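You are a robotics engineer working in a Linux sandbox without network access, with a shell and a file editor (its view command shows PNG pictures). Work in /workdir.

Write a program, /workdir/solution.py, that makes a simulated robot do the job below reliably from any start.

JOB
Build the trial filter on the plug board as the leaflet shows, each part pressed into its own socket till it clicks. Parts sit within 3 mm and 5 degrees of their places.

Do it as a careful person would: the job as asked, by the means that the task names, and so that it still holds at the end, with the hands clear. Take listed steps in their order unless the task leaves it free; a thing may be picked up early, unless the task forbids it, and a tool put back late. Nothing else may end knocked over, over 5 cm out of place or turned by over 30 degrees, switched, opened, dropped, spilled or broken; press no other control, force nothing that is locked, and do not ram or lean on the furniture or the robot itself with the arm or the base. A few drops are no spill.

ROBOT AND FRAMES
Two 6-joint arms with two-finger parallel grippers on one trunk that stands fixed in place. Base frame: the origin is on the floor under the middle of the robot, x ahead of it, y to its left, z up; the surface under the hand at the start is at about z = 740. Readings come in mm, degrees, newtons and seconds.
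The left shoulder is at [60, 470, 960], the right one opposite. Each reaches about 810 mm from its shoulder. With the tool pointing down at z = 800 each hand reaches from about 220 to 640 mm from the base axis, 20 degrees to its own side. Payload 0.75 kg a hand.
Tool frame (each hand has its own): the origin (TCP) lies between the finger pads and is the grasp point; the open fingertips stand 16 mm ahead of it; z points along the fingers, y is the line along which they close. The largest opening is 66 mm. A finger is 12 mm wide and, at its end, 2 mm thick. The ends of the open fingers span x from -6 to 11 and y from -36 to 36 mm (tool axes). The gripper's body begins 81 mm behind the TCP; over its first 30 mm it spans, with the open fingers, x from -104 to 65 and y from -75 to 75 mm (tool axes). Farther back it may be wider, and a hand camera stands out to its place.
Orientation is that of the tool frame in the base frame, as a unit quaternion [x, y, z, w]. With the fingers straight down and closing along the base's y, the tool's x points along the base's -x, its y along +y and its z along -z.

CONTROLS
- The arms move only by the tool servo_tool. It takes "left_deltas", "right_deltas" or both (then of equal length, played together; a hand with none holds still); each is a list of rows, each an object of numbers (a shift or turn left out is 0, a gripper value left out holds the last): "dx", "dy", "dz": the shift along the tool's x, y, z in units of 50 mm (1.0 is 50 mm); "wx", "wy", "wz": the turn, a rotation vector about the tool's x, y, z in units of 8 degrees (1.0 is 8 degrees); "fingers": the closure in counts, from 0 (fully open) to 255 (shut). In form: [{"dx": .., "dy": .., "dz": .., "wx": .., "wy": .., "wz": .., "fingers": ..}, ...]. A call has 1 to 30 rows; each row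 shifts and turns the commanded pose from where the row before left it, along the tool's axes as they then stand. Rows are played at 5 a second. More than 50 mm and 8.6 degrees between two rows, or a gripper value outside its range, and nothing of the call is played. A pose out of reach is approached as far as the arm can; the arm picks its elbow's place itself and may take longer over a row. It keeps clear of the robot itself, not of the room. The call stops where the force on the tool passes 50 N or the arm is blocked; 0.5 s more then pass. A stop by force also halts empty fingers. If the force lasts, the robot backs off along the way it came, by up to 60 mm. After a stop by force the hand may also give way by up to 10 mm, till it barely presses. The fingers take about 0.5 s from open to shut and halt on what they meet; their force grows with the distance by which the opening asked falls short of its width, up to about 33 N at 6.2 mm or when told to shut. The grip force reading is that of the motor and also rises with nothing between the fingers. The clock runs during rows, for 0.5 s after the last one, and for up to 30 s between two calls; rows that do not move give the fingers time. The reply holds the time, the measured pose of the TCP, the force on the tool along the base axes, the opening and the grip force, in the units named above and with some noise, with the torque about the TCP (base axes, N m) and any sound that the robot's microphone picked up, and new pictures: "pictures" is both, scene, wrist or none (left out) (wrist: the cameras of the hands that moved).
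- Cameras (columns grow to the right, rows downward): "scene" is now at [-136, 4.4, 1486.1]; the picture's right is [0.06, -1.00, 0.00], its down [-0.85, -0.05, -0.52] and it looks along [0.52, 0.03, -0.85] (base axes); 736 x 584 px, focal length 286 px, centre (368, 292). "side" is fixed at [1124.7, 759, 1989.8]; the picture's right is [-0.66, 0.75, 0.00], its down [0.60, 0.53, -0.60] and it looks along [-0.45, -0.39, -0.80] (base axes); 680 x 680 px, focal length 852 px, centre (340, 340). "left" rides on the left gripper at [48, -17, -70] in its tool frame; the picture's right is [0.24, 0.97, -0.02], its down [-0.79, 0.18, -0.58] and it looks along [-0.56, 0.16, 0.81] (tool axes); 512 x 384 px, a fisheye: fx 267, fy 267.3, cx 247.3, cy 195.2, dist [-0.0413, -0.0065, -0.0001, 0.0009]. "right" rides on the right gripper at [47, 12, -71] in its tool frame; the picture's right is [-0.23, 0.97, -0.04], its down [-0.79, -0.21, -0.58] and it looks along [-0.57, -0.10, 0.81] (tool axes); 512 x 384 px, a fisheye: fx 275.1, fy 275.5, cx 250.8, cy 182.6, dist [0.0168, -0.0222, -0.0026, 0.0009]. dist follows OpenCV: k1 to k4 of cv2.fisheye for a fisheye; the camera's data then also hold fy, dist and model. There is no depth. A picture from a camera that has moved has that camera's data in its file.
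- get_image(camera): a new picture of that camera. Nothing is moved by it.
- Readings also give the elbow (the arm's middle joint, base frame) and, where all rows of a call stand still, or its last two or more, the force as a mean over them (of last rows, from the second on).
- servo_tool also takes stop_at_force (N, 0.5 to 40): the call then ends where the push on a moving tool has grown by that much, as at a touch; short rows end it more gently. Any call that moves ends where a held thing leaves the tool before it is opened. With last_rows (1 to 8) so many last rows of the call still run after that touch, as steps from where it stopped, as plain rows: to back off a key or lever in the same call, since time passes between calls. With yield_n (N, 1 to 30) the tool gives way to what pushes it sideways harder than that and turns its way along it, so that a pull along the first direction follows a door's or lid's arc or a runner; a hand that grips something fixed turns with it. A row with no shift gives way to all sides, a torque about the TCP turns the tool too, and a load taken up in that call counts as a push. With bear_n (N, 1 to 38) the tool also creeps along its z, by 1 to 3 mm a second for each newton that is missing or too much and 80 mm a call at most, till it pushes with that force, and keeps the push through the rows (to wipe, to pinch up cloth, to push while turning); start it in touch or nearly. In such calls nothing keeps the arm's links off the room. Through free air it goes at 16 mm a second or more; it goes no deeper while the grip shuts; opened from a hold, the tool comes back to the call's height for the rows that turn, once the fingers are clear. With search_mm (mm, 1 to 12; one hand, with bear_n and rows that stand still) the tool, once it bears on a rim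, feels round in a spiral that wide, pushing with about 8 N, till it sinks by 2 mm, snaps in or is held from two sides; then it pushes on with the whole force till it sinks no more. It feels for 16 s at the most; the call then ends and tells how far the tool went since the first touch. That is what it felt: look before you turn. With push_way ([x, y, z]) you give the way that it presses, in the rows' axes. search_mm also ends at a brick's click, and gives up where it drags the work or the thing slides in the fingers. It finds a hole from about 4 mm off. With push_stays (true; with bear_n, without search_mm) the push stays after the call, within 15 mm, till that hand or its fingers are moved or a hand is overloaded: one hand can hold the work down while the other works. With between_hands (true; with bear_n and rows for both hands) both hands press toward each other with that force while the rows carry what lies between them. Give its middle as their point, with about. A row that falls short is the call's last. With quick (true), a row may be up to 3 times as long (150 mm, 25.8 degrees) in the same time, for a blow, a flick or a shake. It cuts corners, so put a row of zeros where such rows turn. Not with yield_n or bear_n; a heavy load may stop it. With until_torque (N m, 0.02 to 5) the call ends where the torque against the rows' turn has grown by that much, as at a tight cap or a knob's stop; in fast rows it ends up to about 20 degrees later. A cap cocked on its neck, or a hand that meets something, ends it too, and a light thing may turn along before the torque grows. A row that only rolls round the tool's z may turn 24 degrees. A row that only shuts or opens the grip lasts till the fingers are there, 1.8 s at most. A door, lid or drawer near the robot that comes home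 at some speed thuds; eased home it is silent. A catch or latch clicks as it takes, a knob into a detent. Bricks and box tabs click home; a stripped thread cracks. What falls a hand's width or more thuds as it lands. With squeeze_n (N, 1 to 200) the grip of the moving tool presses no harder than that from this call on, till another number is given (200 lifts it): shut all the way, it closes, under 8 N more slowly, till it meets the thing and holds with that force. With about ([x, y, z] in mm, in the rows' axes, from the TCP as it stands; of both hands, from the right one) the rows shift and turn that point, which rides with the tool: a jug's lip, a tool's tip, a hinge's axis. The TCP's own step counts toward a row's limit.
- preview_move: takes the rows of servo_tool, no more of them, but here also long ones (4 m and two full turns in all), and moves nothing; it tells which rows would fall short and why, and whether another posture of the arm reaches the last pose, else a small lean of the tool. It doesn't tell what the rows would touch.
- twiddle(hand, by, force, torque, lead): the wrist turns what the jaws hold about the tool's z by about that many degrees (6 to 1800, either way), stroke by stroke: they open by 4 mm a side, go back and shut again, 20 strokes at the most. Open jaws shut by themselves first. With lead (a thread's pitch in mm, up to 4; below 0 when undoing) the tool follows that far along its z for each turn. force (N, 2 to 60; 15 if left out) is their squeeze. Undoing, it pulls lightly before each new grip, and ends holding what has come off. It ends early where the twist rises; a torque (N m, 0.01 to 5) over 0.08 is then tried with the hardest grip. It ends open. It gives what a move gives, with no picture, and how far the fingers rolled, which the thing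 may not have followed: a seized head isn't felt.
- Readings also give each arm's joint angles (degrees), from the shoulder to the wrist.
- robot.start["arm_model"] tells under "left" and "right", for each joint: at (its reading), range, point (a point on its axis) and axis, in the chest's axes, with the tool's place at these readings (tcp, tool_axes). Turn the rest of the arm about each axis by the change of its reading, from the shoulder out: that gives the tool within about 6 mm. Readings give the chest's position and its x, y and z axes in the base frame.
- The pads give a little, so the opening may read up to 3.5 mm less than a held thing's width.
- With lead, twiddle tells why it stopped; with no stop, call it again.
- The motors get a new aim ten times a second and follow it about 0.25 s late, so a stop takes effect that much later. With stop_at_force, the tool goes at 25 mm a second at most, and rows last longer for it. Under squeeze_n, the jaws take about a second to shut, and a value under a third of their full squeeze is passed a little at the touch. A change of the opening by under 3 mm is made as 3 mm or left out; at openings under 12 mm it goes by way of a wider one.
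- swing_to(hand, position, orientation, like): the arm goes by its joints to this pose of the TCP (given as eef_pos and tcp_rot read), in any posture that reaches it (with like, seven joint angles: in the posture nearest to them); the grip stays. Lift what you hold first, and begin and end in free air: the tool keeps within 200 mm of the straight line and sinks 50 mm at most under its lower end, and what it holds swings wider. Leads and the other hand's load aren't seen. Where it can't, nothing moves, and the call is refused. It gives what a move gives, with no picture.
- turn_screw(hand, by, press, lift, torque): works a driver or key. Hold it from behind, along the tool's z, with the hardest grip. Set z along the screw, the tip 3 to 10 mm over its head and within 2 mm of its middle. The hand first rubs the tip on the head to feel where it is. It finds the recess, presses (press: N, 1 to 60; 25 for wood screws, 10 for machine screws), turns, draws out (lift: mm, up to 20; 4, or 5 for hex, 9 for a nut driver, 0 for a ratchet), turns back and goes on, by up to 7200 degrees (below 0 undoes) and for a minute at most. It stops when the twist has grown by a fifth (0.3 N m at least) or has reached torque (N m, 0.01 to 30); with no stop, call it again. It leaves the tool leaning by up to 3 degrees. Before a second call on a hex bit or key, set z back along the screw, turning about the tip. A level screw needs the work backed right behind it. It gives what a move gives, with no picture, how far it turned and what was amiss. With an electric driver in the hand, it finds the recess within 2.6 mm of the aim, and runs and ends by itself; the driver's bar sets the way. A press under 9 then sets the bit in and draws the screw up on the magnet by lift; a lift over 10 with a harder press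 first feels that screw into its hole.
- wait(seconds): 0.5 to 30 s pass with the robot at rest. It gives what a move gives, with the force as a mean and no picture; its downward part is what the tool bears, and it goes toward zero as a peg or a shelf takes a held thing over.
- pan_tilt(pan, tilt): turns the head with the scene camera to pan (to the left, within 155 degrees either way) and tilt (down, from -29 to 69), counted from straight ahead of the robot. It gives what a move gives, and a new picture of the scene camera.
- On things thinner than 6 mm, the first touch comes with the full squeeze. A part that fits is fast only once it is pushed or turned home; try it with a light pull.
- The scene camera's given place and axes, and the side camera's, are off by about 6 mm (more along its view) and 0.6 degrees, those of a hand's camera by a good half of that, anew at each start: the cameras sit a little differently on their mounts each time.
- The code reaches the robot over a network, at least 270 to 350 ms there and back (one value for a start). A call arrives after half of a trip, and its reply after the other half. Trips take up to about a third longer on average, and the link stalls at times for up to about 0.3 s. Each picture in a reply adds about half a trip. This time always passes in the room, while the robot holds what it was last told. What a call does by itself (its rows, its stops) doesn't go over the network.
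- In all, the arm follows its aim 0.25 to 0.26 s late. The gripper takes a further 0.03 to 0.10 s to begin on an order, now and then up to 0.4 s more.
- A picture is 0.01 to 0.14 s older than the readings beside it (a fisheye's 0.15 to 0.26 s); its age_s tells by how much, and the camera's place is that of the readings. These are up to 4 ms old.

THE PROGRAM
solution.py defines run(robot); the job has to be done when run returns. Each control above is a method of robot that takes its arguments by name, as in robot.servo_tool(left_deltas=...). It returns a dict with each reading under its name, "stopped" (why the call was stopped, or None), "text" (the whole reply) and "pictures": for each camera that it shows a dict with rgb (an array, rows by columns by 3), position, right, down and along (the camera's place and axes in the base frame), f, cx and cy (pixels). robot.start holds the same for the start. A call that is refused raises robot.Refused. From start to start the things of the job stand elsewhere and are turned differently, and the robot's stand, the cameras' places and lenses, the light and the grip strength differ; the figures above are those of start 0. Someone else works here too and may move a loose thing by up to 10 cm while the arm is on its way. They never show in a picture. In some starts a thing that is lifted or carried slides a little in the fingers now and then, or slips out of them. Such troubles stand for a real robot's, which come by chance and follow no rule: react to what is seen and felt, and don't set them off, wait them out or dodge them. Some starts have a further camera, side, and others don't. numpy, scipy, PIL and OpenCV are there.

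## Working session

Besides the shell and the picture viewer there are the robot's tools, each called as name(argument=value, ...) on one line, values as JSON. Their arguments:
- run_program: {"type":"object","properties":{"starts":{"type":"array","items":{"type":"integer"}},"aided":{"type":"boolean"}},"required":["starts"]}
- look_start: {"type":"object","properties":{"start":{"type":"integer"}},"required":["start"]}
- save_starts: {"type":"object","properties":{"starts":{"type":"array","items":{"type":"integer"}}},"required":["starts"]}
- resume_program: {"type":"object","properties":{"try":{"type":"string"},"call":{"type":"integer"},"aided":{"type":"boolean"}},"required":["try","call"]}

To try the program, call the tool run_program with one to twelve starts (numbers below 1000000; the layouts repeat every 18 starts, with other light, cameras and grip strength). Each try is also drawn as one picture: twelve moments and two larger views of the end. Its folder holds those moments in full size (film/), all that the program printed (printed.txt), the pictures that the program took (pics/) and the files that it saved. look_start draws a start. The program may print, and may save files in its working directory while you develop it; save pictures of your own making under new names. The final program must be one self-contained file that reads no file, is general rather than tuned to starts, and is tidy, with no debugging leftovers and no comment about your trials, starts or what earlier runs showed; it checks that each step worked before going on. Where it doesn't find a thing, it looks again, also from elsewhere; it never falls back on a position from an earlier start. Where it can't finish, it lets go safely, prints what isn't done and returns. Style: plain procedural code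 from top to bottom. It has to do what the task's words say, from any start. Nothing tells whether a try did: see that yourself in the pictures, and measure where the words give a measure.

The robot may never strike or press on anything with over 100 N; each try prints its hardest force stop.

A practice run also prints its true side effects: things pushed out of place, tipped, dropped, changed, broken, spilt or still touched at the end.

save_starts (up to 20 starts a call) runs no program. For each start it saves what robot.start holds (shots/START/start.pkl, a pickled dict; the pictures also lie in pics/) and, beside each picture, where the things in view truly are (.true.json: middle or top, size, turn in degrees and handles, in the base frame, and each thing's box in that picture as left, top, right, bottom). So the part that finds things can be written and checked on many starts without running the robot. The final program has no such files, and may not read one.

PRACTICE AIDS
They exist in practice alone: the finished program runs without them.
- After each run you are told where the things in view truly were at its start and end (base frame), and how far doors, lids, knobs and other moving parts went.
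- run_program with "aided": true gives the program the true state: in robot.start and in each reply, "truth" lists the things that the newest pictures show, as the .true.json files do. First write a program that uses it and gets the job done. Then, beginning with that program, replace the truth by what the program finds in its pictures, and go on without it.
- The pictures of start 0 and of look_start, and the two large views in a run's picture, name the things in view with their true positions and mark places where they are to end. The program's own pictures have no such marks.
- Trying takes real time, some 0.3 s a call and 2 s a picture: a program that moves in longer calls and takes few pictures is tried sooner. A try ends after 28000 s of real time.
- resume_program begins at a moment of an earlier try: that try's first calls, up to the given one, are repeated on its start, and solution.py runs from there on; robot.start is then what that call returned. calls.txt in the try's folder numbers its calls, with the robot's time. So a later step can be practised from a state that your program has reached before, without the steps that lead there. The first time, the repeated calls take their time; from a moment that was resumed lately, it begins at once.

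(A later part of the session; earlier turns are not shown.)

run_program(starts=[0], aided=true)

```text
start 0: the program ran to its end; ended at 39 s after 33 calls; force stops 0; side effects: none; picture: runs/002_start0/film.png
truly, at the start (base frame, mm): fuse plug middle [323.0, -105.0, 749.0], turned -90.0 degrees; large choke middle [481.0, -290.0, 749.0], turned -82.0 degrees; small choke middle [335.0, 402.0, 749.0], turned 122.0 degrees; line link middle [243.0, 550.0, 749.0], turned 3.0 degrees; neutral link middle [638.0, -251.0, 749.0], turned -30.0 degrees; large choke middle [635.0, 494.0, 749.0], turned 34.0 degrees; small choke middle [468.0, 473.0, 774.0], turned -179.0 degrees; neutral link middle [257.0, -1.0, 749.0], turned -14.0 degrees; earth link middle [693.0, 383.0, 749.0], turned 128.0 degrees; ferrite plug middle [557.0, -108.0, 749.0], turned 38.0 degrees; earth link middle [275.0, 193.0, 749.0], turned 151.0 degrees; earth link middle [416.0, 619.0, 749.0], turned -162.0 degrees; varistor plug middle [573.0, 91.0, 749.0], turned 155.0 degrees; resistor plug middle [311.0, 626.0, 749.0], turned 89.0 degrees; film capacitor middle [501.0, -101.0, 749.0], turned -108.0 degrees; film capacitor middle [483.0, 404.0, 749.0], turned -11.0 degrees
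truly, at the end (base frame, mm): fuse plug middle [323.0, -105.0, 749.0], turned -90.0 degrees; large choke middle [481.0, -290.0, 749.0], turned -82.0 degrees; small choke middle [335.0, 402.0, 749.0], turned 122.0 degrees; line link middle [243.0, 550.0, 749.0], turned 3.0 degrees; neutral link middle [638.0, -251.0, 749.0], turned -30.0 degrees; large choke middle [635.0, 494.0, 749.0], turned 34.0 degrees; small choke middle [468.0, 473.0, 774.0], turned -179.0 degrees; neutral link middle [257.0, -1.0, 749.0], turned -14.0 degrees; earth link middle [693.0, 383.0, 749.0], turned 128.0 degrees; ferrite plug middle [557.0, -108.0, 749.0], turned 38.0 degrees; earth link middle [275.0, 193.0, 749.0], turned 151.0 degrees; earth link middle [416.0, 619.0, 749.0], turned -162.0 degrees; varistor plug middle [573.0, 91.0, 749.0], turned 155.0 degrees; resistor plug middle [311.0, 626.0, 749.0], turned 89.0 degrees; film capacitor middle [501.0, -101.0, 749.0], turned -108.0 degrees; film capacitor middle [483.0, 404.0, 749.0], turned -11.0 degrees
'foot_top_z': [740.0, 758.0]}, {'name': 'film capacitor', 'centre': [483.0, 404.0, 749.0], 'size': [34.0, 17.0, 52.0], 'yaw': -11.0, 'tilt': 90, 'foot_top_z': [740.0, 758.0]}]
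refused it found no way there; nothing moved
[{'name': 'fuse plug', 'centre': [323.0, -105.0, 749.0], 'size': [34.0, 17.0, 40.0], 'yaw': -90.0, 'tilt': 90, 'foot_top_z': [740.0, 757.0]}, {'name': 'large choke', 'centre': [481.0, -290.0, 749.0], 'size': [34.0, 17.0, 64.0], 'yaw': -82.0, 'tilt': 90, 'foot_top_z': [740.0, 758.0]}, {'name': 'small choke', 'centre': [335.0, 402.0, 749.0], 'size': [34.0, 17.0, 55.0], 'yaw': 122.0, 'tilt': 90, 'foot_top_z': [740.0, 758.0]}, {'name': 'line link', 'centre': [243.0, 550.0, 749.0], 'size': [34.0, 17.0, 43.0], 'yaw': 3.0, 'tilt': 90, 'foot_top_z': [740.0, 757.0]}, {'name': 'neutral link', 'centre': [638.0, -251.0, 749.0], 'size': [34.0, 17.0, 43.0], 'yaw': -30.0, 'tilt': 90, 'foot_top_z': [740.0, 757.0]}, {'name': 'large choke', 'centre': [635.0, 494.0, 749.0], 'size': [34.0, 17.0, 64.0], 'yaw': 34.0, 'tilt': 90, 'foot_top_z': [740.0, 758.0]}, {'name': 'small choke', 'centre': [468.0, 473.0, 774.0], 'size': [34.0, 17.0, 55.0], 'yaw': -179.0, 'tilt': 0, 'foot_top_z': [746.0, 802.0]}, {'name': 'neutral link', 'centre': [257.0, -1.0, 749.0], 'size': [34.0, 17.0, 43.0], 'yaw': -14.0, 'tilt': 90, 'foot_top_z': [740.0, 757.0]}, {'name': 'earth link', 'centre': [693.0, 383.0, 749.0], 'size': [34.0, 17.0, 43.0], 'yaw': 128.0, 'tilt': 90, 'foot_top_z': [740.0, 757.0]}, {'name': 'ferrite plug', 'centre': [557.0, -108.0, 749.0], 'size': [34.0, 17.0, 45.0], 'yaw': 38.0, 'tilt': 90, 'foot_top_z': [740.0, 757.0]}, {'name': 'earth link', 'centre': [275.0, 193.0, 749.0], 'size': [34.0, 17.0, 43.0], 'yaw': 151.0, 'tilt': 90, 'foot_top_z': [740.0, 757.0]}, {'name': 'earth link', 'centre': [416.0, 619.0, 749.0], 'size': [34.0, 17.0, 43.0], 'yaw': -162.0, 'tilt': 90, 'foot_top_z': [740.0, 757.0]}, {'name': 'varistor plug', 'centre': [573.0, 91.0, 749.0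], 'size': [34.0, 17.0, 55.0], 'yaw': 155.0, 'tilt': 90, 'foot_top_z': [740.0, 757.0]}, {'name': 'resistor plug', 'centre': [311.0, 626.0, 749.0], 'size': [34.0, 17.0, 40.0], 'yaw': 89.0, 'tilt': 90, 'foot_top_z': [740.0, 757.0]}, {'name': 'film capacitor', 'centre': [501.0, -101.0, 749.0], 'size': [34.0, 17.0, 52.0], 'yaw': -108.0, 'tilt': 90, 'foot_top_z': [740.0, 758.0]}, {'name': 'film capacitor', 'centre': [483.0, 404.0, 749.0], 'size': [34.0, 17.0, 52.0], 'yaw': -11.0, 'tilt': 90, 'foot_top_z': [740.0, 758.0]}]
```

```bash
cd /workdir && ls -R runs/002_start0; cut -c1-300 runs/002_start0/printed.txt | head -80; cat runs/002_start0/calls.txt | cut -c1-200
```

```text
runs/002_start0:
calls.txt
film
film.png
log.pkl
pics
printed.txt
solution.py

runs/002_start0/film:
00_0s.png
01_6s.png
02_6s.png
03_13s.png
04_18s.png
05_24s.png
06_24s.png
07_29s.png
08_36s.png
09_39s.png
10_39s.png
11_39s.png

runs/002_start0/pics:
000_left.json
000_left.png
000_right.json
000_right.png
000_scene.json
000_scene.png
000_side.json
000_side.png
003_left.json
003_left.png
007_left.json
007_left.png
012_left.json
012_left.png
016_left.json
016_left.png
020_left.json
020_left.png
023_left.json
023_left.png
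027_left.json
027_left.png
030_left.json
030_left.png
034_left.json
034_left.png
039_scene.json
039_scene.png
['Refused', 'start']
[{'name': 'fuse plug', 'centre': [323.0, -105.0, 749.0], 'size': [34.0, 17.0, 40.0], 'yaw': -90.0, 'tilt': 90, 'foot_top_z': [740.0, 757.0]}, {'name': 'large choke', 'centre': [481.0, -290.0, 749.0], 'size': [34.0, 17.0, 64.0], 'yaw': -82.0, 'tilt': 90, 'foot_top_z': [740.0, 758.0]}, {'name': 'small
[550.6 203.3 990.3] time: 1.4
left_eef_pos: [545.7, 204.1, 981.6]
left_tcp_rot: [0.12, 0.981, 0.011, 0.154]
left_ft_force: [-4.6, 3.1, -1.5]
left_moment: [-0.03, 0.1, 0.05]
left_finger_gap: 65.9
left_grasp_force: 0.0
left_joint angles: [31.7, 29.7, 0.0, 64.1, -8.9, 70.8, 19.5]
left_elbow: [230.0, 365.0, 1190.8]
right_eef_pos: [366.7, -200.9, 1018.9]
right_tcp_rot: [-0.001, 1.0, -0.005, -0.004]
right_ft_force: [-0.4, -0.6, -0.6]
right_moment: [0.07, -0.03, -0.01]
right_finger_gap: 65.9
right_grasp_force: 0.0
right_joint angles: [41.3, 10.2, 0.0, 84.7, -0.1, 85.8, 41.2]
right_elbow: [144.1, -396.1, 1244.8]
chest position: [0.1, -0.1, 960.1]
chest axes: [[1.0, 0.0, 0.0], [0.0, 1.0, 0.0], [0.0, 0.0, 1.0]]
head pan, tilt: [3.5, 58.7]
taken
dict_keys(['stopped', 'text', 'taken', 'truth', 'pictures'])
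[{'name': 'fuse plug', 'centre': [323.0, -105.0, 749.0], 'size': [34.0, 17.0, 40.0], 'yaw': -90.0, 'tilt': 90, 'foot_top_z': [740.0, 757.0]}, {'name': 'large choke', 'centre': [481.0, -290.0, 749.0], 'size': [34.0, 17.0, 64.0], 'yaw': -82.0, 'tilt': 90, 'foot_top_z': [740.0, 758.0]}, {'name': 'small
[ 577.1  113.3 1011.2] time: 4.8
left_eef_pos: [576.2, 114.2, 1000.6]
left_tcp_rot: [0.123, 0.965, 0.021, 0.23]
left_ft_force: [-6.7, 6.2, -2.5]
left_moment: [-0.08, -0.09, -0.08]
left_finger_gap: 65.9
left_grasp_force: 0.1
left_joint angles: [39.6, 46.5, 0.0, 32.7, -16.1, 79.4, 24.9]
left_elbow: [258.8, 305.0, 1123.1]
right_eef_pos: [366.7, -200.9, 1018.9]
right_tcp_rot: [-0.001, 1.0, -0.005, -0.003]
right_ft_force: [-0.6, -0.7, 0.1]
right_moment: [0.12, 0.0, 0.01]
right_finger_gap: 65.9
right_grasp_force: 0.0
right_joint angles: [41.3, 10.2, 0.0, 84.7, -0.1, 85.8, 41.2]
right_elbow: [144.1, -396.1, 1244.8]
chest position: [0.1, -0.1, 960.1]
chest axes: [[1.0, 0.0, 0.0], [0.0, 1.0, 0.0], [0.0, 0.0, 1.0]]
head pan, tilt: [3.5, 58.7]
taken
dict_keys(['stopped', 'text', 'taken', 'truth', 'pictures'])
[{'name': 'fuse plug', 'centre': [323.0, -105.0, 749.0], 'size': [34.0, 17.0, 40.0], 'yaw': -90.0, 'tilt': 90, 'foot_top_z': [740.0, 757.0]}, {'name': 'large choke', 'centre': [481.0, -290.0, 749.0], 'size': [34.0, 17.0, 64.0], 'yaw': -82.0, 'tilt': 90, 'foot_top_z': [740.0, 758.0]}, {'name': 'small
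refused it found no way there; nothing moved
refused it found no way there; nothing moved
[563.9 223.3 885.4] time: 9.2
left_eef_pos: [559.7, 224.3, 859.6]
left_tcp_rot: [0.122, 0.976, 0.023, 0.182]
left_ft_force: [4.4, -3.2, -0.7]
left_moment: [0.05, 0.05, 0.01]
left_finger_gap: 65.9
left_grasp_force: 0.1
left_joint angles: [29.9, 35.1, 0.0, 79.6, -14.0, 47.8, 23.4]
left_elbow: [252.1, 360.0, 1170.9]
right_eef_pos: [366.6, -200.8, 1018.9]
right_tcp_rot: [-0.001, 1.0, -0.005, -0.003]
right_ft_force: [-0.5, -0.6, -0.2]
right_moment: [0.08, -0.03, 0.01]
right_finger_gap: 65.9
right_grasp_force: 0.1
right_joint angles: [41.3, 10.2, 0.0, 84.7, -0.1, 85.8, 41.2]
right_elbow: [144.1, -396.1, 1244.8]
chest position: [0.1, -0.1, 960.1]
chest axes: [[1.0, 0.0, 0.0], [0.0, 1.0, 0.0], [0.0, 0.0, 1.0]]
head pan, tilt: [3.5, 58.7]
taken
dict_keys(['stopped', 'text', 'taken', 'truth', 'pictures'])
[{'name': 'fuse plug', 'centre': [323.0, -105.0, 749.0], 'size': [34.0, 17.0, 40.0], 'yaw': -90.0, 'tilt': 90, 'foot_top_z': [740.0, 757.0]}, {'name': 'large choke', 'centre': [481.0, -290.0, 749.0], 'size': [34.0, 17.0, 64.0], 'yaw': -82.0, 'tilt': 90, 'foot_top_z': [740.0, 758.0]}, {'name': 'small
[408.3 153.3 934.1] time: 13.2
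left_eef_pos: [408.2, 156.1, 927.1]
left_tcp_rot: [0.11, 0.959, -0.037, -0.259]
left_ft_force: [-5.9, 5.2, -0.4]
left_moment: [-0.03, -0.08, 0.03]
left_finger_gap: 65.9
left_grasp_force: 0.1
1 1.4 s swing_to
2 2.7 s wait
3 3.0 s get_image
4 4.8 s swing_to
5 6.1 s wait
6 6.4 s get_image
7 9.2 s swing_to
8 10.6 s wait
9 10.9 s get_image
10 13.2 s swing_to
11 14.6 s wait
12 14.9 s get_image
13 17.0 s swing_to
14 18.4 s wait
15 18.7 s get_image
16 20.4 s swing_to
17 21.7 s wait
18 22.1 s get_image
19 23.6 s swing_to
20 24.9 s wait
21 25.3 s get_image
22 27.2 s swing_to
23 28.5 s wait
24 28.9 s get_image
25 30.4 s swing_to
26 31.7 s wait
27 32.0 s get_image
28 35.8 s swing_to
29 38.8 s swing_to
30 39.1 s get_image
```

View /workdir/runs/002_start0/film.png

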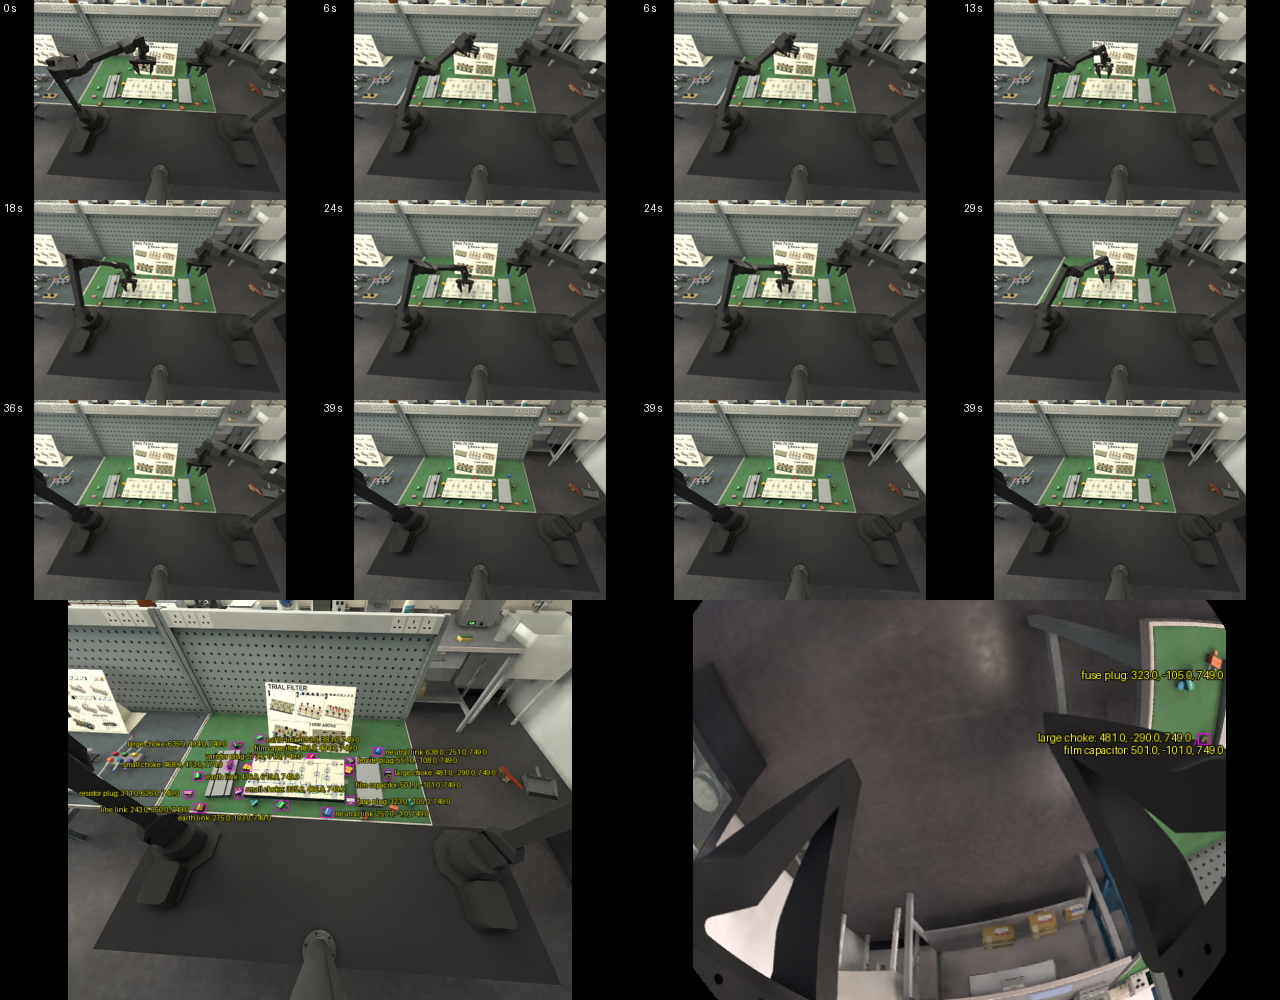

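```bash
cd /workdir && cat > mont.py <<'E'
import cv2,numpy as np,sys
def mont(ims,cols,out='m.png'):
    h=max(i.shape[0] for i in ims); w=max(i.shape[1] for i in ims)
    ims=[cv2.copyMakeBorder(i,0,h-i.shape[0],0,w-i.shape[1],0) for i in ims]
    while len(ims)%cols: ims.append(np.zeros_like(ims[0]))
    cv2.imwrite(out,np.vstack([np.hstack(ims[i:i+cols]) for i in range(0,len(ims),cols)]))
if __name__=='__main__':
    out,cols,sc,rot=sys.argv[1],int(sys.argv[2]),float(sys.argv[3]),int(sys.argv[4])
    ims=[]
    for f in sys.argv[5:]:
        i=cv2.resize(cv2.imread(f),None,fx=sc,fy=sc,interpolation=cv2.INTER_CUBIC if sc>1 else cv2.INTER_AREA)
        if rot: i=i[::-1,::-1].copy()
        cv2.putText(i,f.split('/')[-1][:-4],(3,14),0,.5,(0,255,255),1)
        ims.append(i)
    mont(ims,cols,out)
E
P=runs/002_start0/pics; python3 mont.py m.png 2 1.9 1 $P/003_left.png $P/007_left.png $P/012_left.png $P/016_left.png; python3 mont.py m2.png 2 1.9 1 $P/020_left.png $P/023_left.png $P/027_left.png $P/030_left.png
```

```text
(no output)
```

View /workdir/m.png

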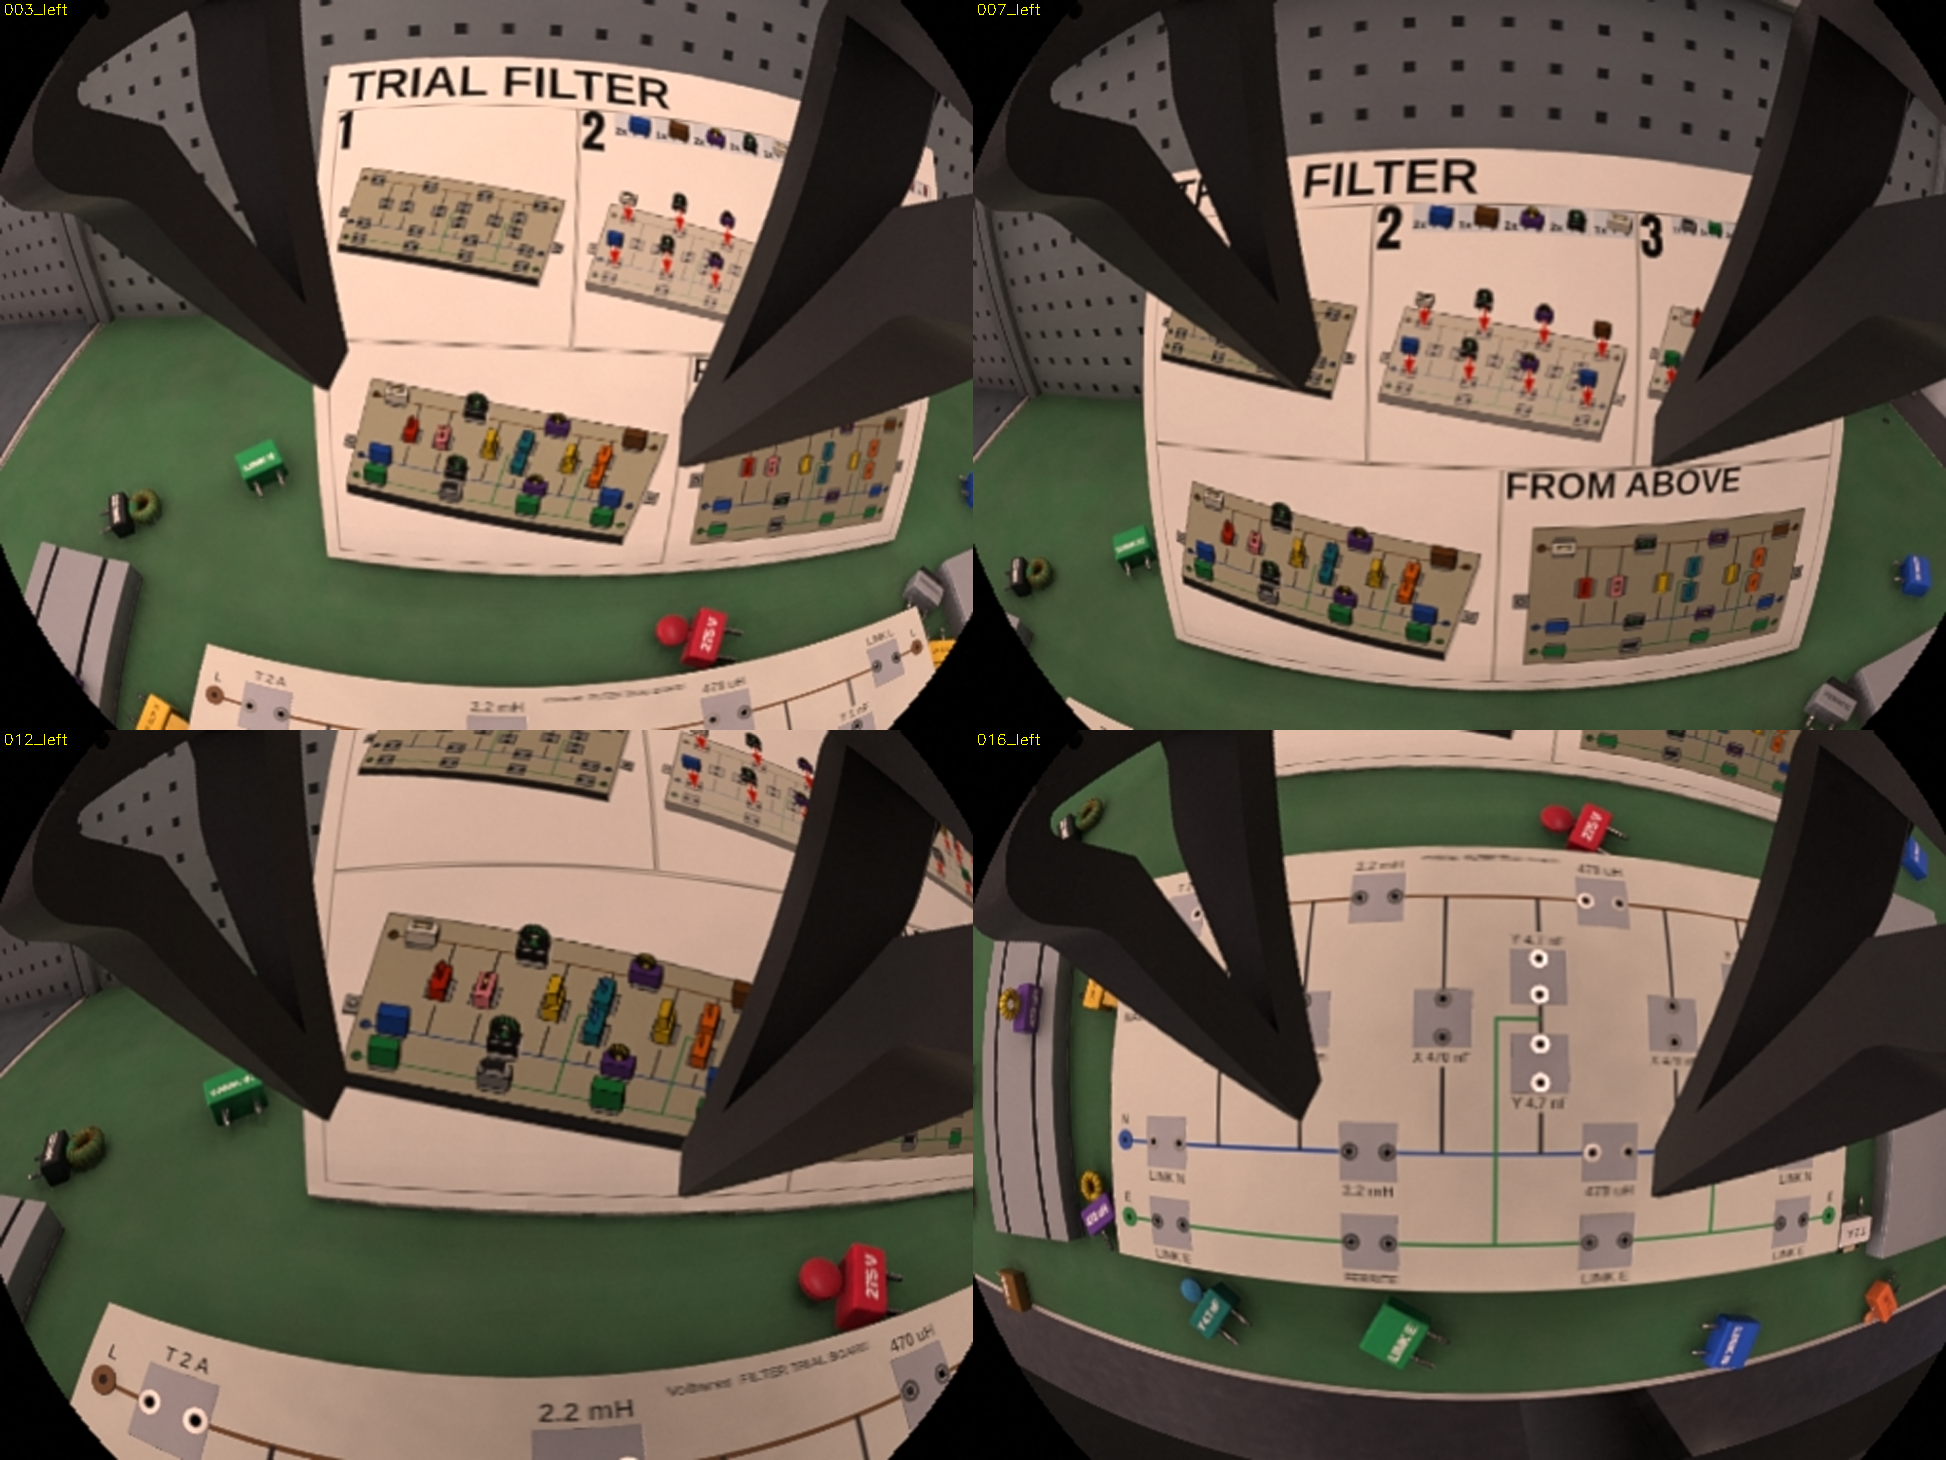

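View /workdir/m2.png

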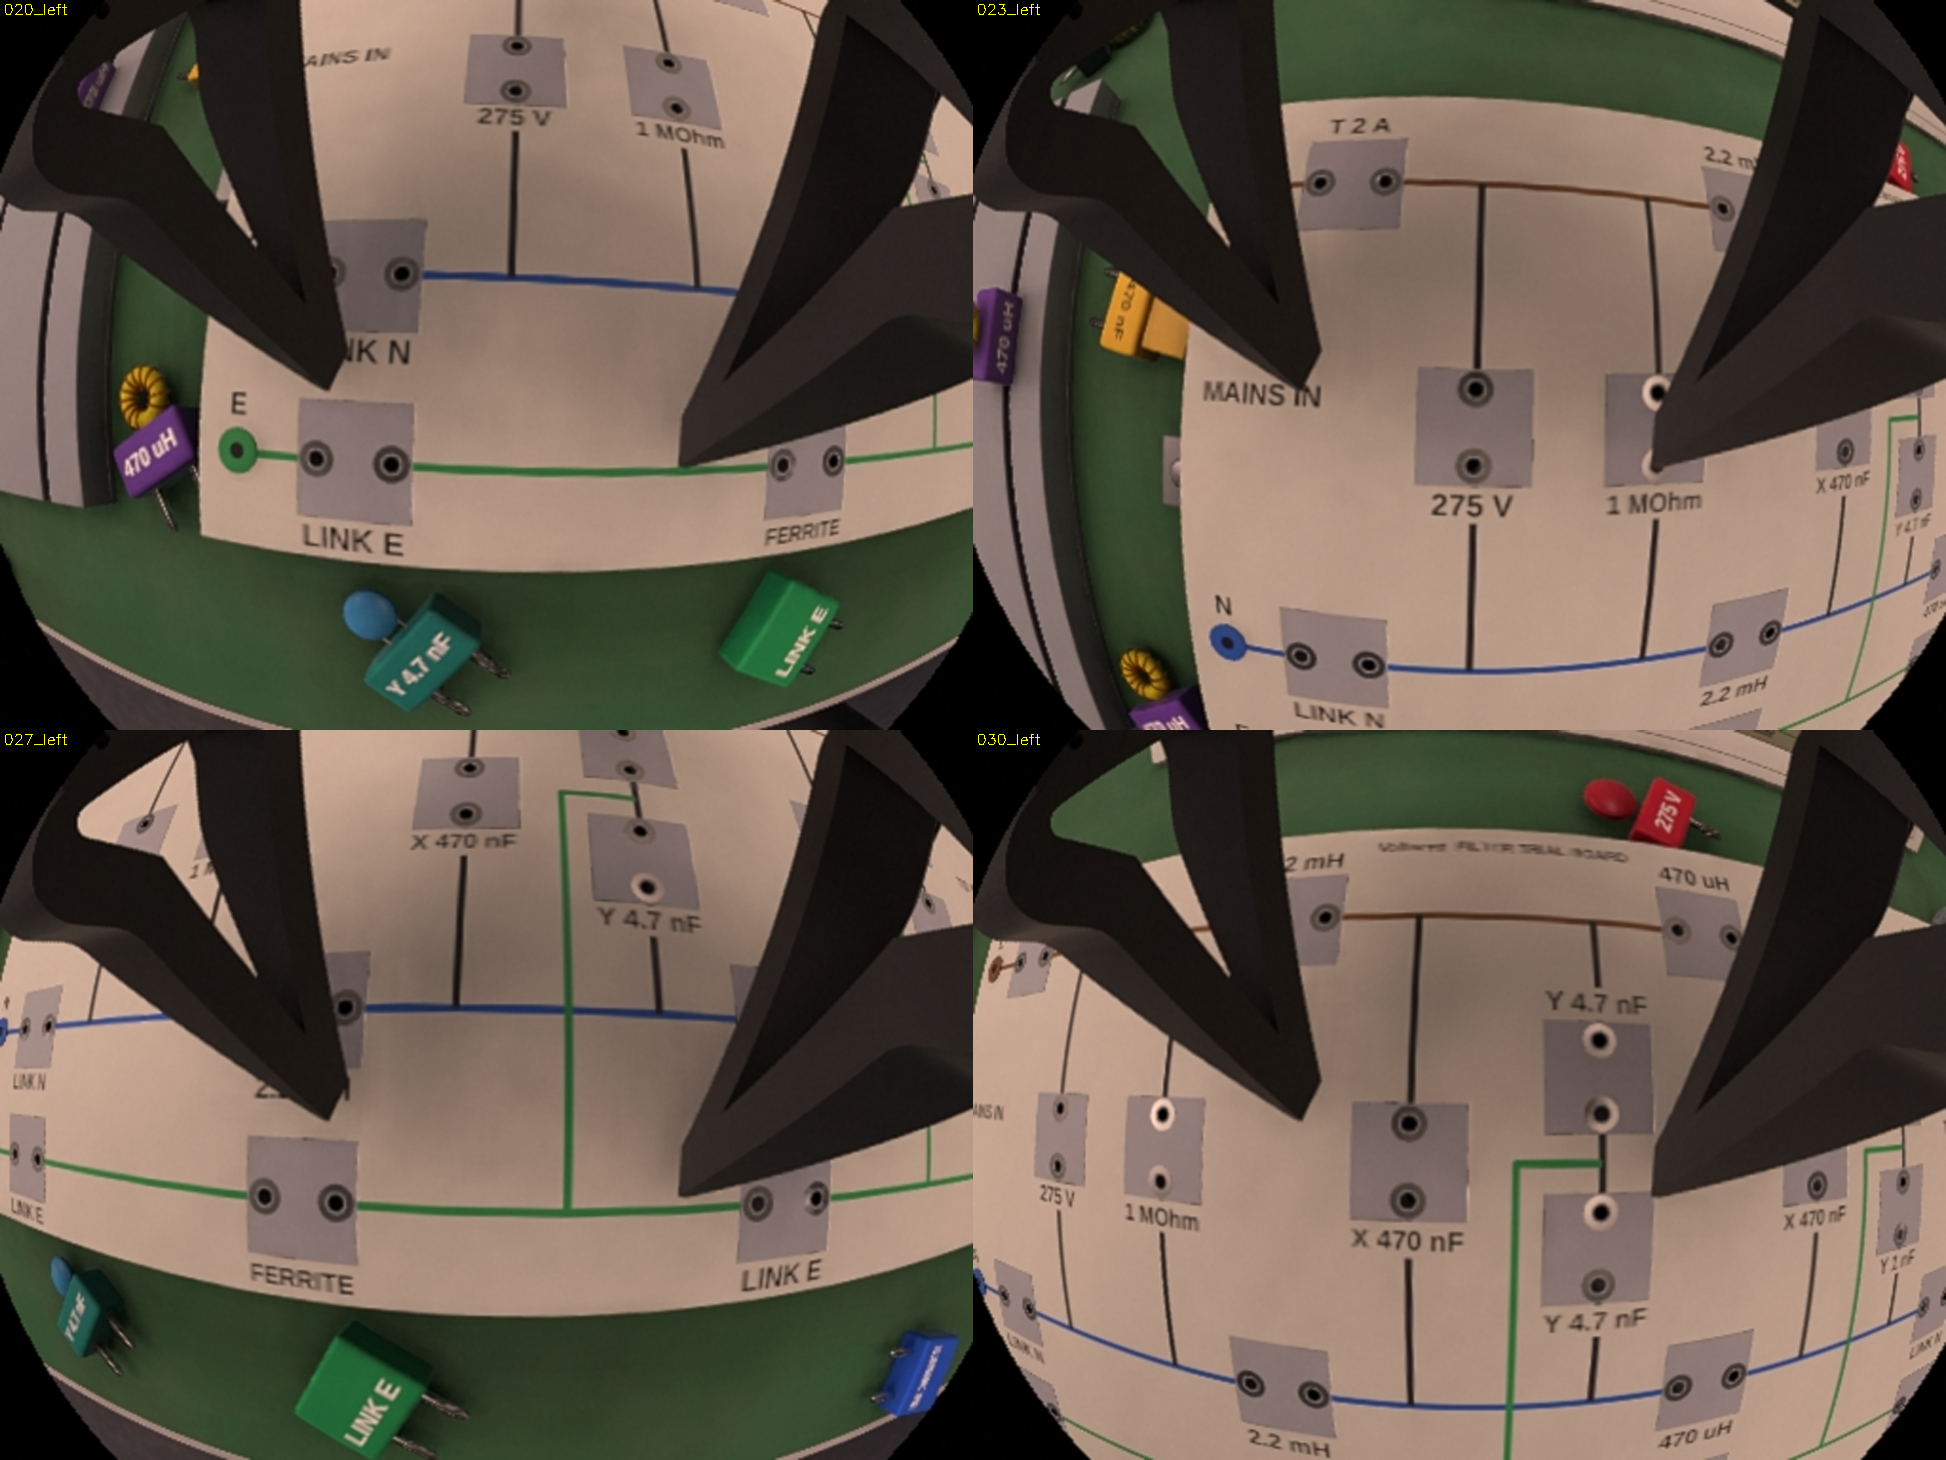

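save_starts(starts=[18,19,20,21,22,23,24,25,26,27,28,29,30,31,32,33,34,35,36,54])

```text
shots/18: start.pkl, pics/000_scene.true.json, pics/000_right.true.json, pics/000_left.true.json, pics/000_side.true.json
shots/19: start.pkl, pics/000_scene.true.json, pics/000_right.true.json, pics/000_left.true.json, pics/000_side.true.json
shots/20: start.pkl, pics/000_scene.true.json, pics/000_right.true.json, pics/000_left.true.json, pics/000_side.true.json
shots/21: start.pkl, pics/000_scene.true.json, pics/000_right.true.json, pics/000_left.true.json, pics/000_side.true.json
shots/22: start.pkl, pics/000_scene.true.json, pics/000_right.true.json, pics/000_left.true.json, pics/000_side.true.json
shots/23: start.pkl, pics/000_scene.true.json, pics/000_right.true.json, pics/000_left.true.json, pics/000_side.true.json
shots/24: start.pkl, pics/000_scene.true.json, pics/000_right.true.json, pics/000_left.true.json, pics/000_side.true.json
shots/25: start.pkl, pics/000_scene.true.json, pics/000_right.true.json, pics/000_left.true.json, pics/000_side.true.json
shots/26: start.pkl, pics/000_scene.true.json, pics/000_right.true.json, pics/000_left.true.json, pics/000_side.true.json
shots/27: start.pkl, pics/000_scene.true.json, pics/000_right.true.json, pics/000_left.true.json, pics/000_side.true.json
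shots/28: start.pkl, pics/000_scene.true.json, pics/000_right.true.json, pics/000_left.true.json, pics/000_side.true.json
shots/29: start.pkl, pics/000_scene.true.json, pics/000_right.true.json, pics/000_left.true.json, pics/000_side.true.json
shots/30: start.pkl, pics/000_scene.true.json, pics/000_right.true.json, pics/000_left.true.json, pics/000_side.true.json
shots/31: start.pkl, pics/000_scene.true.json, pics/000_right.true.json, pics/000_left.true.json, pics/000_side.true.json
shots/32: start.pkl, pics/000_scene.true.json, pics/000_right.true.json, pics/000_left.true.json, pics/000_side.true.json
shots/33: start.pkl, pics/000_scene.true.json, pics/000_right.true.json, pics/000_left.true.json, pics/000_side.true.json
shots/34: start.pkl, pics/000_scene.true.json, pics/000_right.true.json, pics/000_left.true.json, pics/000_side.true.json
shots/35: start.pkl, pics/000_scene.true.json, pics/000_right.true.json, pics/000_left.true.json, pics/000_side.true.json
shots/36: start.pkl, pics/000_scene.true.json, pics/000_right.true.json, pics/000_left.true.json, pics/000_side.true.json
shots/54: start.pkl, pics/000_scene.true.json, pics/000_right.true.json, pics/000_left.true.json, pics/000_side.true.json
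```

```bash
cd /workdir && cat > dump.py <<'E'
import json,glob,numpy as np
def things(s):
    th={}
    for f in glob.glob(f'shots/{s}/pics/*.true.json'):
        d=json.load(open(f))
        for t in d['things']:
            th[(t['name'],tuple(t.get('centre',t.get('top',[]))))]=t
    return [th[k] for k in sorted(th)]
if __name__=='__main__':
  for s in list(range(37))+[54]:
    th=things(s)
    d=[min(np.hypot(t['centre'][0]-60,t['centre'][1]-y) for y in (470,-470)) for t in th]
    print(s,len(th),np.sort(d).round()[[0,1,-3,-2,-1]],[(t['name'],t['tilt'],t['foot_top_z'][1]-t['foot_top_z'][0]) for t in th if t['tilt']!=90 or t['foot_top_z'][1]-t['foot_top_z'][0]>19], 'side' if glob.glob(f'shots/{s}/pics/*side.png') else '')
  print(set((t['name'],tuple(t['size'])) for s in range(37) for t in things(s)))
E
python3 dump.py; python3 -c "
import cv2,numpy as np
from mont import mont
mont([cv2.resize(cv2.imread(f'shots/{s}/pics/000_scene.png')[110:390,100:600],None,fx=1.3,fy=1.3,interpolation=cv2.INTER_CUBIC) for s in (0,18,36,54,1,19,2,20,22)],3)
"
```

```text
0 16 [200. 283. 618. 638. 639.] [('small choke', 0, 56.0)] side
1 16 [253. 277. 673. 680. 687.] [('neutral link', 0, 43.0)] side
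2 16 [242. 248. 574. 617. 632.] [('film capacitor', 99, 26.0)] side
3 16 [232. 274. 626. 643. 695.] [] side
4 16 [234. 236. 601. 626. 657.] [('fuse plug', 74, 32.0), ('large choke', 98, 27.0)] side
5 16 [251. 264. 623. 633. 656.] [('earth link', 0, 43.0), ('neutral link', 77, 26.0)] side
6 16 [309. 322. 596. 661. 701.] [] side
7 16 [210. 229. 597. 650. 682.] [] side
8 16 [299. 324. 679. 710. 716.] [('film capacitor', 96, 25.0)] side
9 16 [269. 273. 603. 606. 650.] [] side
10 16 [238. 261. 586. 593. 630.] [('neutral link', 77, 27.0)] side
11 16 [243. 310. 671. 672. 685.] [] side
12 16 [232. 234. 580. 610. 638.] [] side
13 16 [237. 286. 645. 668. 682.] [] side
14 16 [253. 263. 650. 667. 673.] [('large choke', 102, 37.0)] side
15 16 [240. 273. 655. 701. 715.] [('small choke', 99, 27.0)] side
16 16 [184. 192. 564. 575. 662.] [] side
17 16 [230. 304. 657. 670. 697.] [('fuse plug', 90, 20.0), ('large choke', 100, 33.0)] side
18 16 [200. 283. 618. 638. 639.] [('small choke', 0, 56.0)] side
19 16 [253. 277. 673. 680. 687.] [('neutral link', 0, 43.0)] side
20 16 [242. 248. 574. 617. 633.] [('film capacitor', 99, 26.0)] side
21 16 [232. 274. 626. 643. 695.] [] side
22 16 [234. 236. 601. 626. 657.] [('fuse plug', 74, 32.0), ('large choke', 98, 27.0)] side
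23 16 [251. 261. 623. 633. 656.] [('earth link', 0, 43.0), ('neutral link', 77, 26.0)] side
24 16 [309. 322. 596. 661. 701.] [] side
25 16 [210. 227. 597. 650. 682.] [] side
26 16 [322. 324. 679. 710. 716.] [('film capacitor', 100, 27.0)] side
27 16 [269. 273. 603. 606. 650.] [] side
28 16 [238. 263. 586. 593. 630.] [('large choke', 97, 25.0), ('neutral link', 90, 34.0)] side
29 16 [243. 310. 671. 672. 685.] [] side
30 16 [233. 233. 581. 610. 638.] [] side
31 16 [237. 285. 645. 667. 682.] [] side
32 16 [253. 263. 650. 667. 673.] [('large choke', 98, 26.0)] side
33 16 [240. 273. 655. 701. 715.] [('small choke', 99, 27.0)] side
34 16 [184. 192. 564. 575. 662.] [] side
35 16 [230. 311. 657. 671. 697.] [('fuse plug', 90, 20.0), ('large choke', 100, 33.0)] side
36 16 [200. 282. 618. 638. 639.] [('small choke', 0, 56.0)] side
54 16 [200. 282. 618. 638. 639.] [('small choke', 0, 56.0)] side
{('varistor plug', (34.0, 17.0, 55.0)), ('neutral link', (34.0, 17.0, 43.0)), ('film capacitor', (34.0, 17.0, 52.0)), ('earth link', (34.0, 17.0, 43.0)), ('small choke', (34.0, 17.0, 55.0)), ('fuse plug', (34.0, 17.0, 40.0)), ('large choke', (34.0, 17.0, 64.0)), ('resistor plug', (34.0, 17.0, 40.0)), ('ferrite plug', (34.0, 17.0, 45.0)), ('line link', (34.0, 17.0, 43.0))}
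```

View /workdir/m.png

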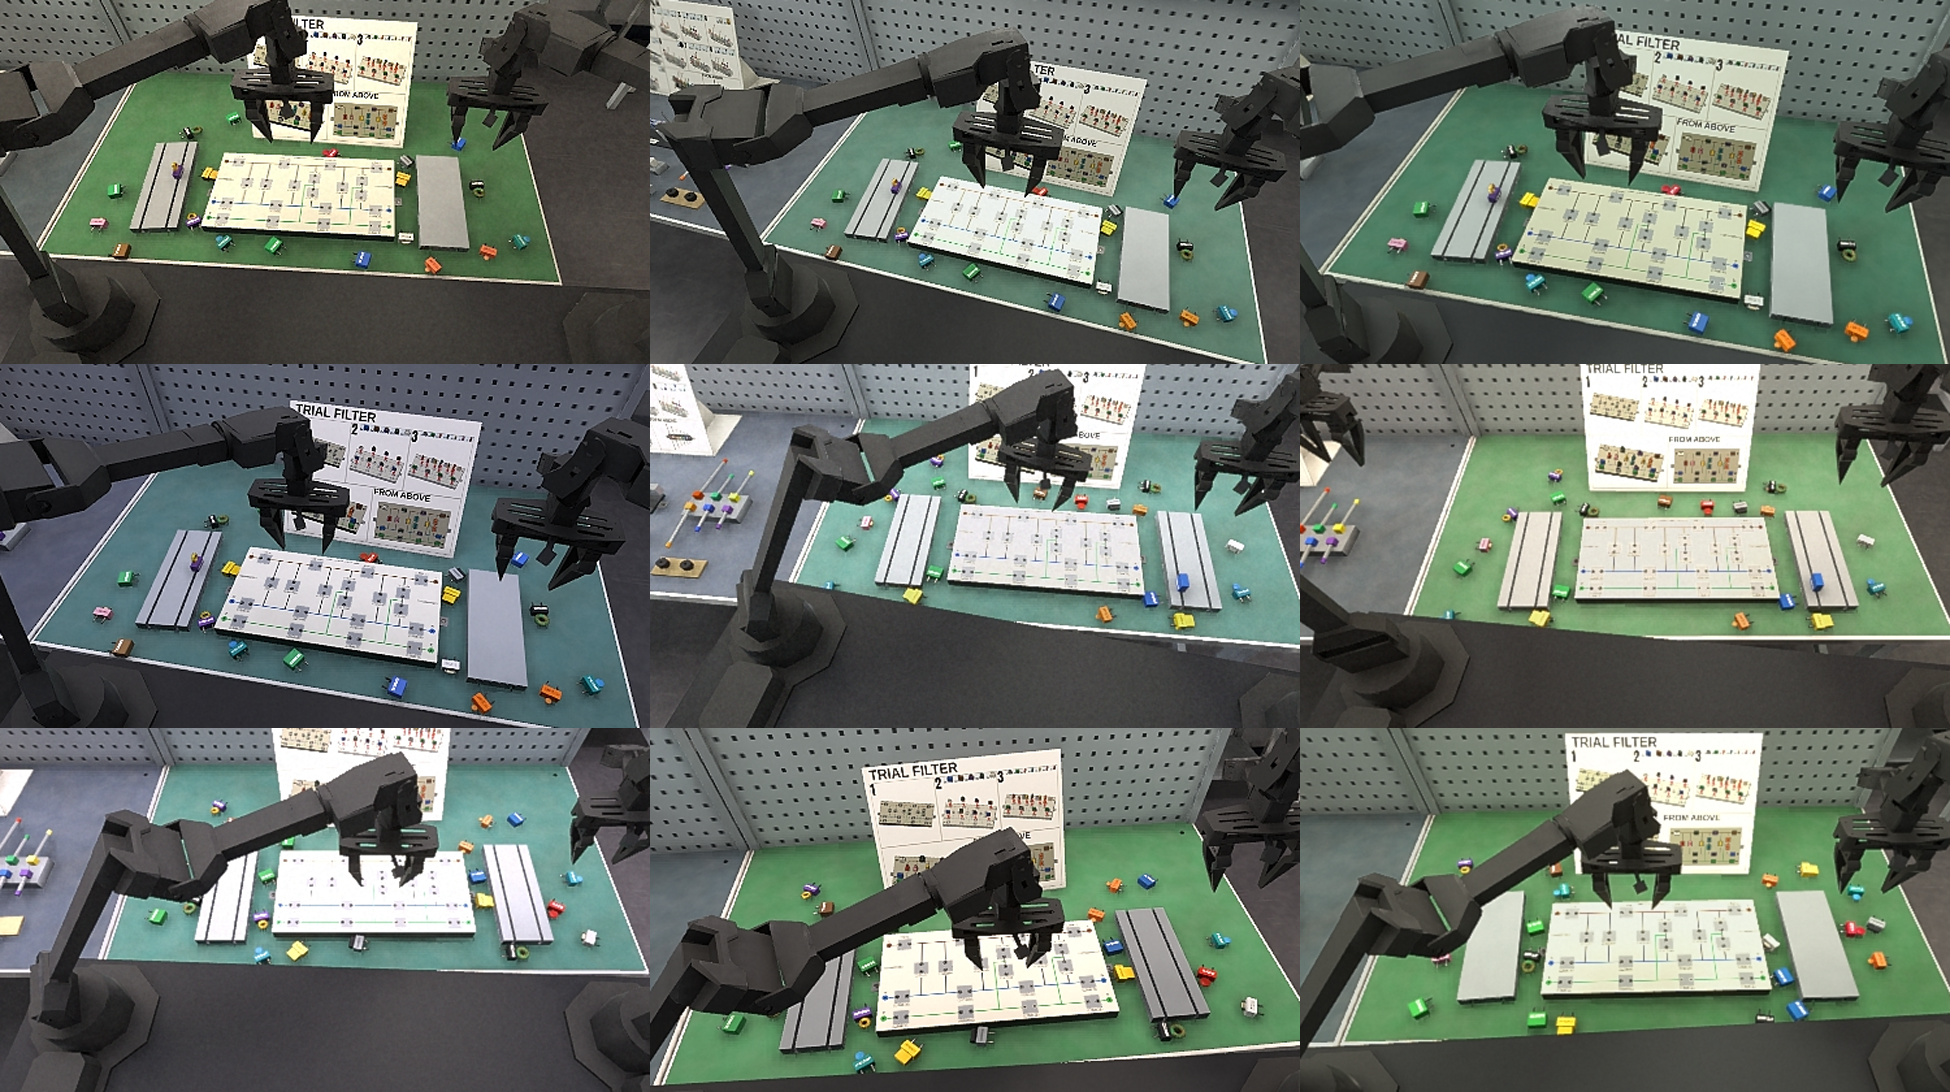

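```bash
cd /workdir && mkdir -p src dev && cat > src/a_geom.py <<'E'
import cv2
import numpy as np
from scipy import ndimage
from scipy.optimize import least_squares
from scipy.spatial.transform import Rotation

HANDS = ("left", "right")
X, Y, Z = np.eye(3)


# ---------------------------------------------------------------- poses (4 x 4, mm)

def unit(v):
    v = np.asarray(v, float)
    return v / np.maximum(np.linalg.norm(v, axis=-1, keepdims=True), 1e-12)


def rotation(vector):
    return cv2.Rodrigues(np.asarray(vector, float))[0]


def turn(axis, degrees):
    return rotation(np.radians(degrees) * np.asarray(axis, float))


def rotation_vector(matrix):
    return Rotation.from_matrix(matrix[:3, :3]).as_rotvec()


def pose(axes=None, place=(0, 0, 0)):
    result = np.eye(4)
    if axes is not None:
        result[:3, :3] = axes
    result[:3, 3] = place
    return result


def inverse(frame):
    return pose(frame[:3, :3].T, -frame[:3, :3].T @ frame[:3, 3])


def apply(frame, points):
    return np.asarray(points, float) @ frame[:3, :3].T + frame[:3, 3]


def shifted(frame, shift):
    return pose(frame[:3, :3], frame[:3, 3] + shift)


def apart(a, b):
    """Distance (mm) and angle (degrees) between two poses."""
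    cosine = (np.sum(a[:3, :3] * b[:3, :3]) - 1) / 2
    return np.linalg.norm(a[:3, 3] - b[:3, 3]), np.degrees(np.arccos(np.clip(cosine, -1, 1)))


def between(a, b, share):
    step = rotation_vector(a[:3, :3].T @ b[:3, :3])
    return pose(a[:3, :3] @ rotation(share * step), a[:3, 3] + share * (b[:3, 3] - a[:3, 3]))


def nudged(frame, step):
    """The pose shifted by step[:3] and turned about its own origin by step[3:] (radians)."""
    return pose(rotation(step[3:]) @ frame[:3, :3], frame[:3, 3] + step[:3])


# ---------------------------------------------------------------- cameras

def camera_pose(picture):
    axes = np.array([picture["right"], picture["down"], picture["along"]], float).T
    left, _, right = np.linalg.svd(axes)
    return pose(left @ right, picture["position"])


def lens_curve(picture, angle):
    k = picture["dist"]
    square = angle * angle
    return angle * (1 + square * (k[0] + square * (k[1] + square * (k[2] + square * k[3]))))


def project(picture, points):
    """Pixels of points that are given in the camera's frame."""
    points = np.asarray(points, float)
    if picture.get("model") == "fisheye":
        radius = np.maximum(np.hypot(points[..., 0], points[..., 1]), 1e-9)
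        scale = lens_curve(picture, np.minimum(np.arctan2(radius, points[..., 2]), 1.45)) / radius
    else:
        scale = 1 / np.maximum(points[..., 2], 1e-3)
    return np.stack([picture["cx"] + picture["f"] * scale * points[..., 0],
                     picture["cy"] + picture.get("fy", picture["f"]) * scale * points[..., 1]], -1)


def rays(picture, pixels):
    """Unit lines of sight of pixels, in the camera's frame."""
    pixels = np.asarray(pixels, float)
    u = (pixels[..., 0] - picture["cx"]) / picture["f"]
    v = (pixels[..., 1] - picture["cy"]) / picture.get("fy", picture["f"])
    if picture.get("model") != "fisheye":
        return unit(np.stack([u, v, np.ones_like(u)], -1))
    radius = np.maximum(np.hypot(u, v), 1e-9)
    angles = np.linspace(0, 1.45, 600)
    angle = np.interp(radius, np.maximum.accumulate(lens_curve(picture, angles)), angles)
    return np.stack([u / radius * np.sin(angle), v / radius * np.sin(angle), np.cos(angle)], -1)


def on_level(picture, camera, pixels, height):
    """Where the pixels' lines of sight meet a level plane."""
    ways = rays(picture, pixels) @ camera[:3, :3].T
    return camera[:3, 3] + ways * ((height - camera[2, 3]) / np.minimum(ways[..., 2:], -1e-3))


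def sample(image, pixels, outside=0):
    """The image's values at any array of pixels."""
    flat = np.asarray(pixels, np.float32).reshape(-1, 2)
    count = len(flat)
    flat = np.concatenate([flat, np.zeros((-count % 512 or 512, 2), np.float32)]).reshape(-1, 512, 2)
    values = cv2.remap(image, flat, None, cv2.INTER_LINEAR, borderValue=(outside,) * 4)
    return values.reshape((-1,) + image.shape[2:])[:count].reshape(np.shape(pixels)[:-1] + image.shape[2:])
E
cat > dev/base.py <<'E'
import sys,glob,json,pickle,os,time
sys.path.insert(0,'/workdir')
os.chdir('/workdir')
for _f in sorted(glob.glob('/workdir/src/*.py')): exec(compile(open(_f).read(),_f,'exec'))
from mont import mont
from dump import things
np.set_printoptions(precision=2,suppress=True,linewidth=160)
def loadpic(f):
    p=json.load(open(f[:-4]+'.json')); p['rgb']=cv2.imread(f)[:,:,::-1].copy(); return p
def loadstart(s): return pickle.load(open(f'/workdir/shots/{s}/start.pkl','rb'))
def big(im,k): return cv2.resize(np.ascontiguousarray(im),None,fx=k,fy=k,interpolation=cv2.INTER_CUBIC)
E
cat > dev/t1.py <<'E'
from base import *
ims=[]
for n in ['016','020','023','027','030','034']:
    p=loadpic(f'runs/002_start0/pics/{n}_left.png')
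    g=np.mgrid[600:260:-.6,430:-130:-.6]
    P=np.stack([g[0],g[1],g[0]*0+762],-1)
    im=sample(p['rgb'],project(p,apply(inverse(camera_pose(p)),P)))
    ims.append(im[:,:,::-1])
mont(ims,2)
E
python3 dev/t1.py
```

```text
(no output)
```

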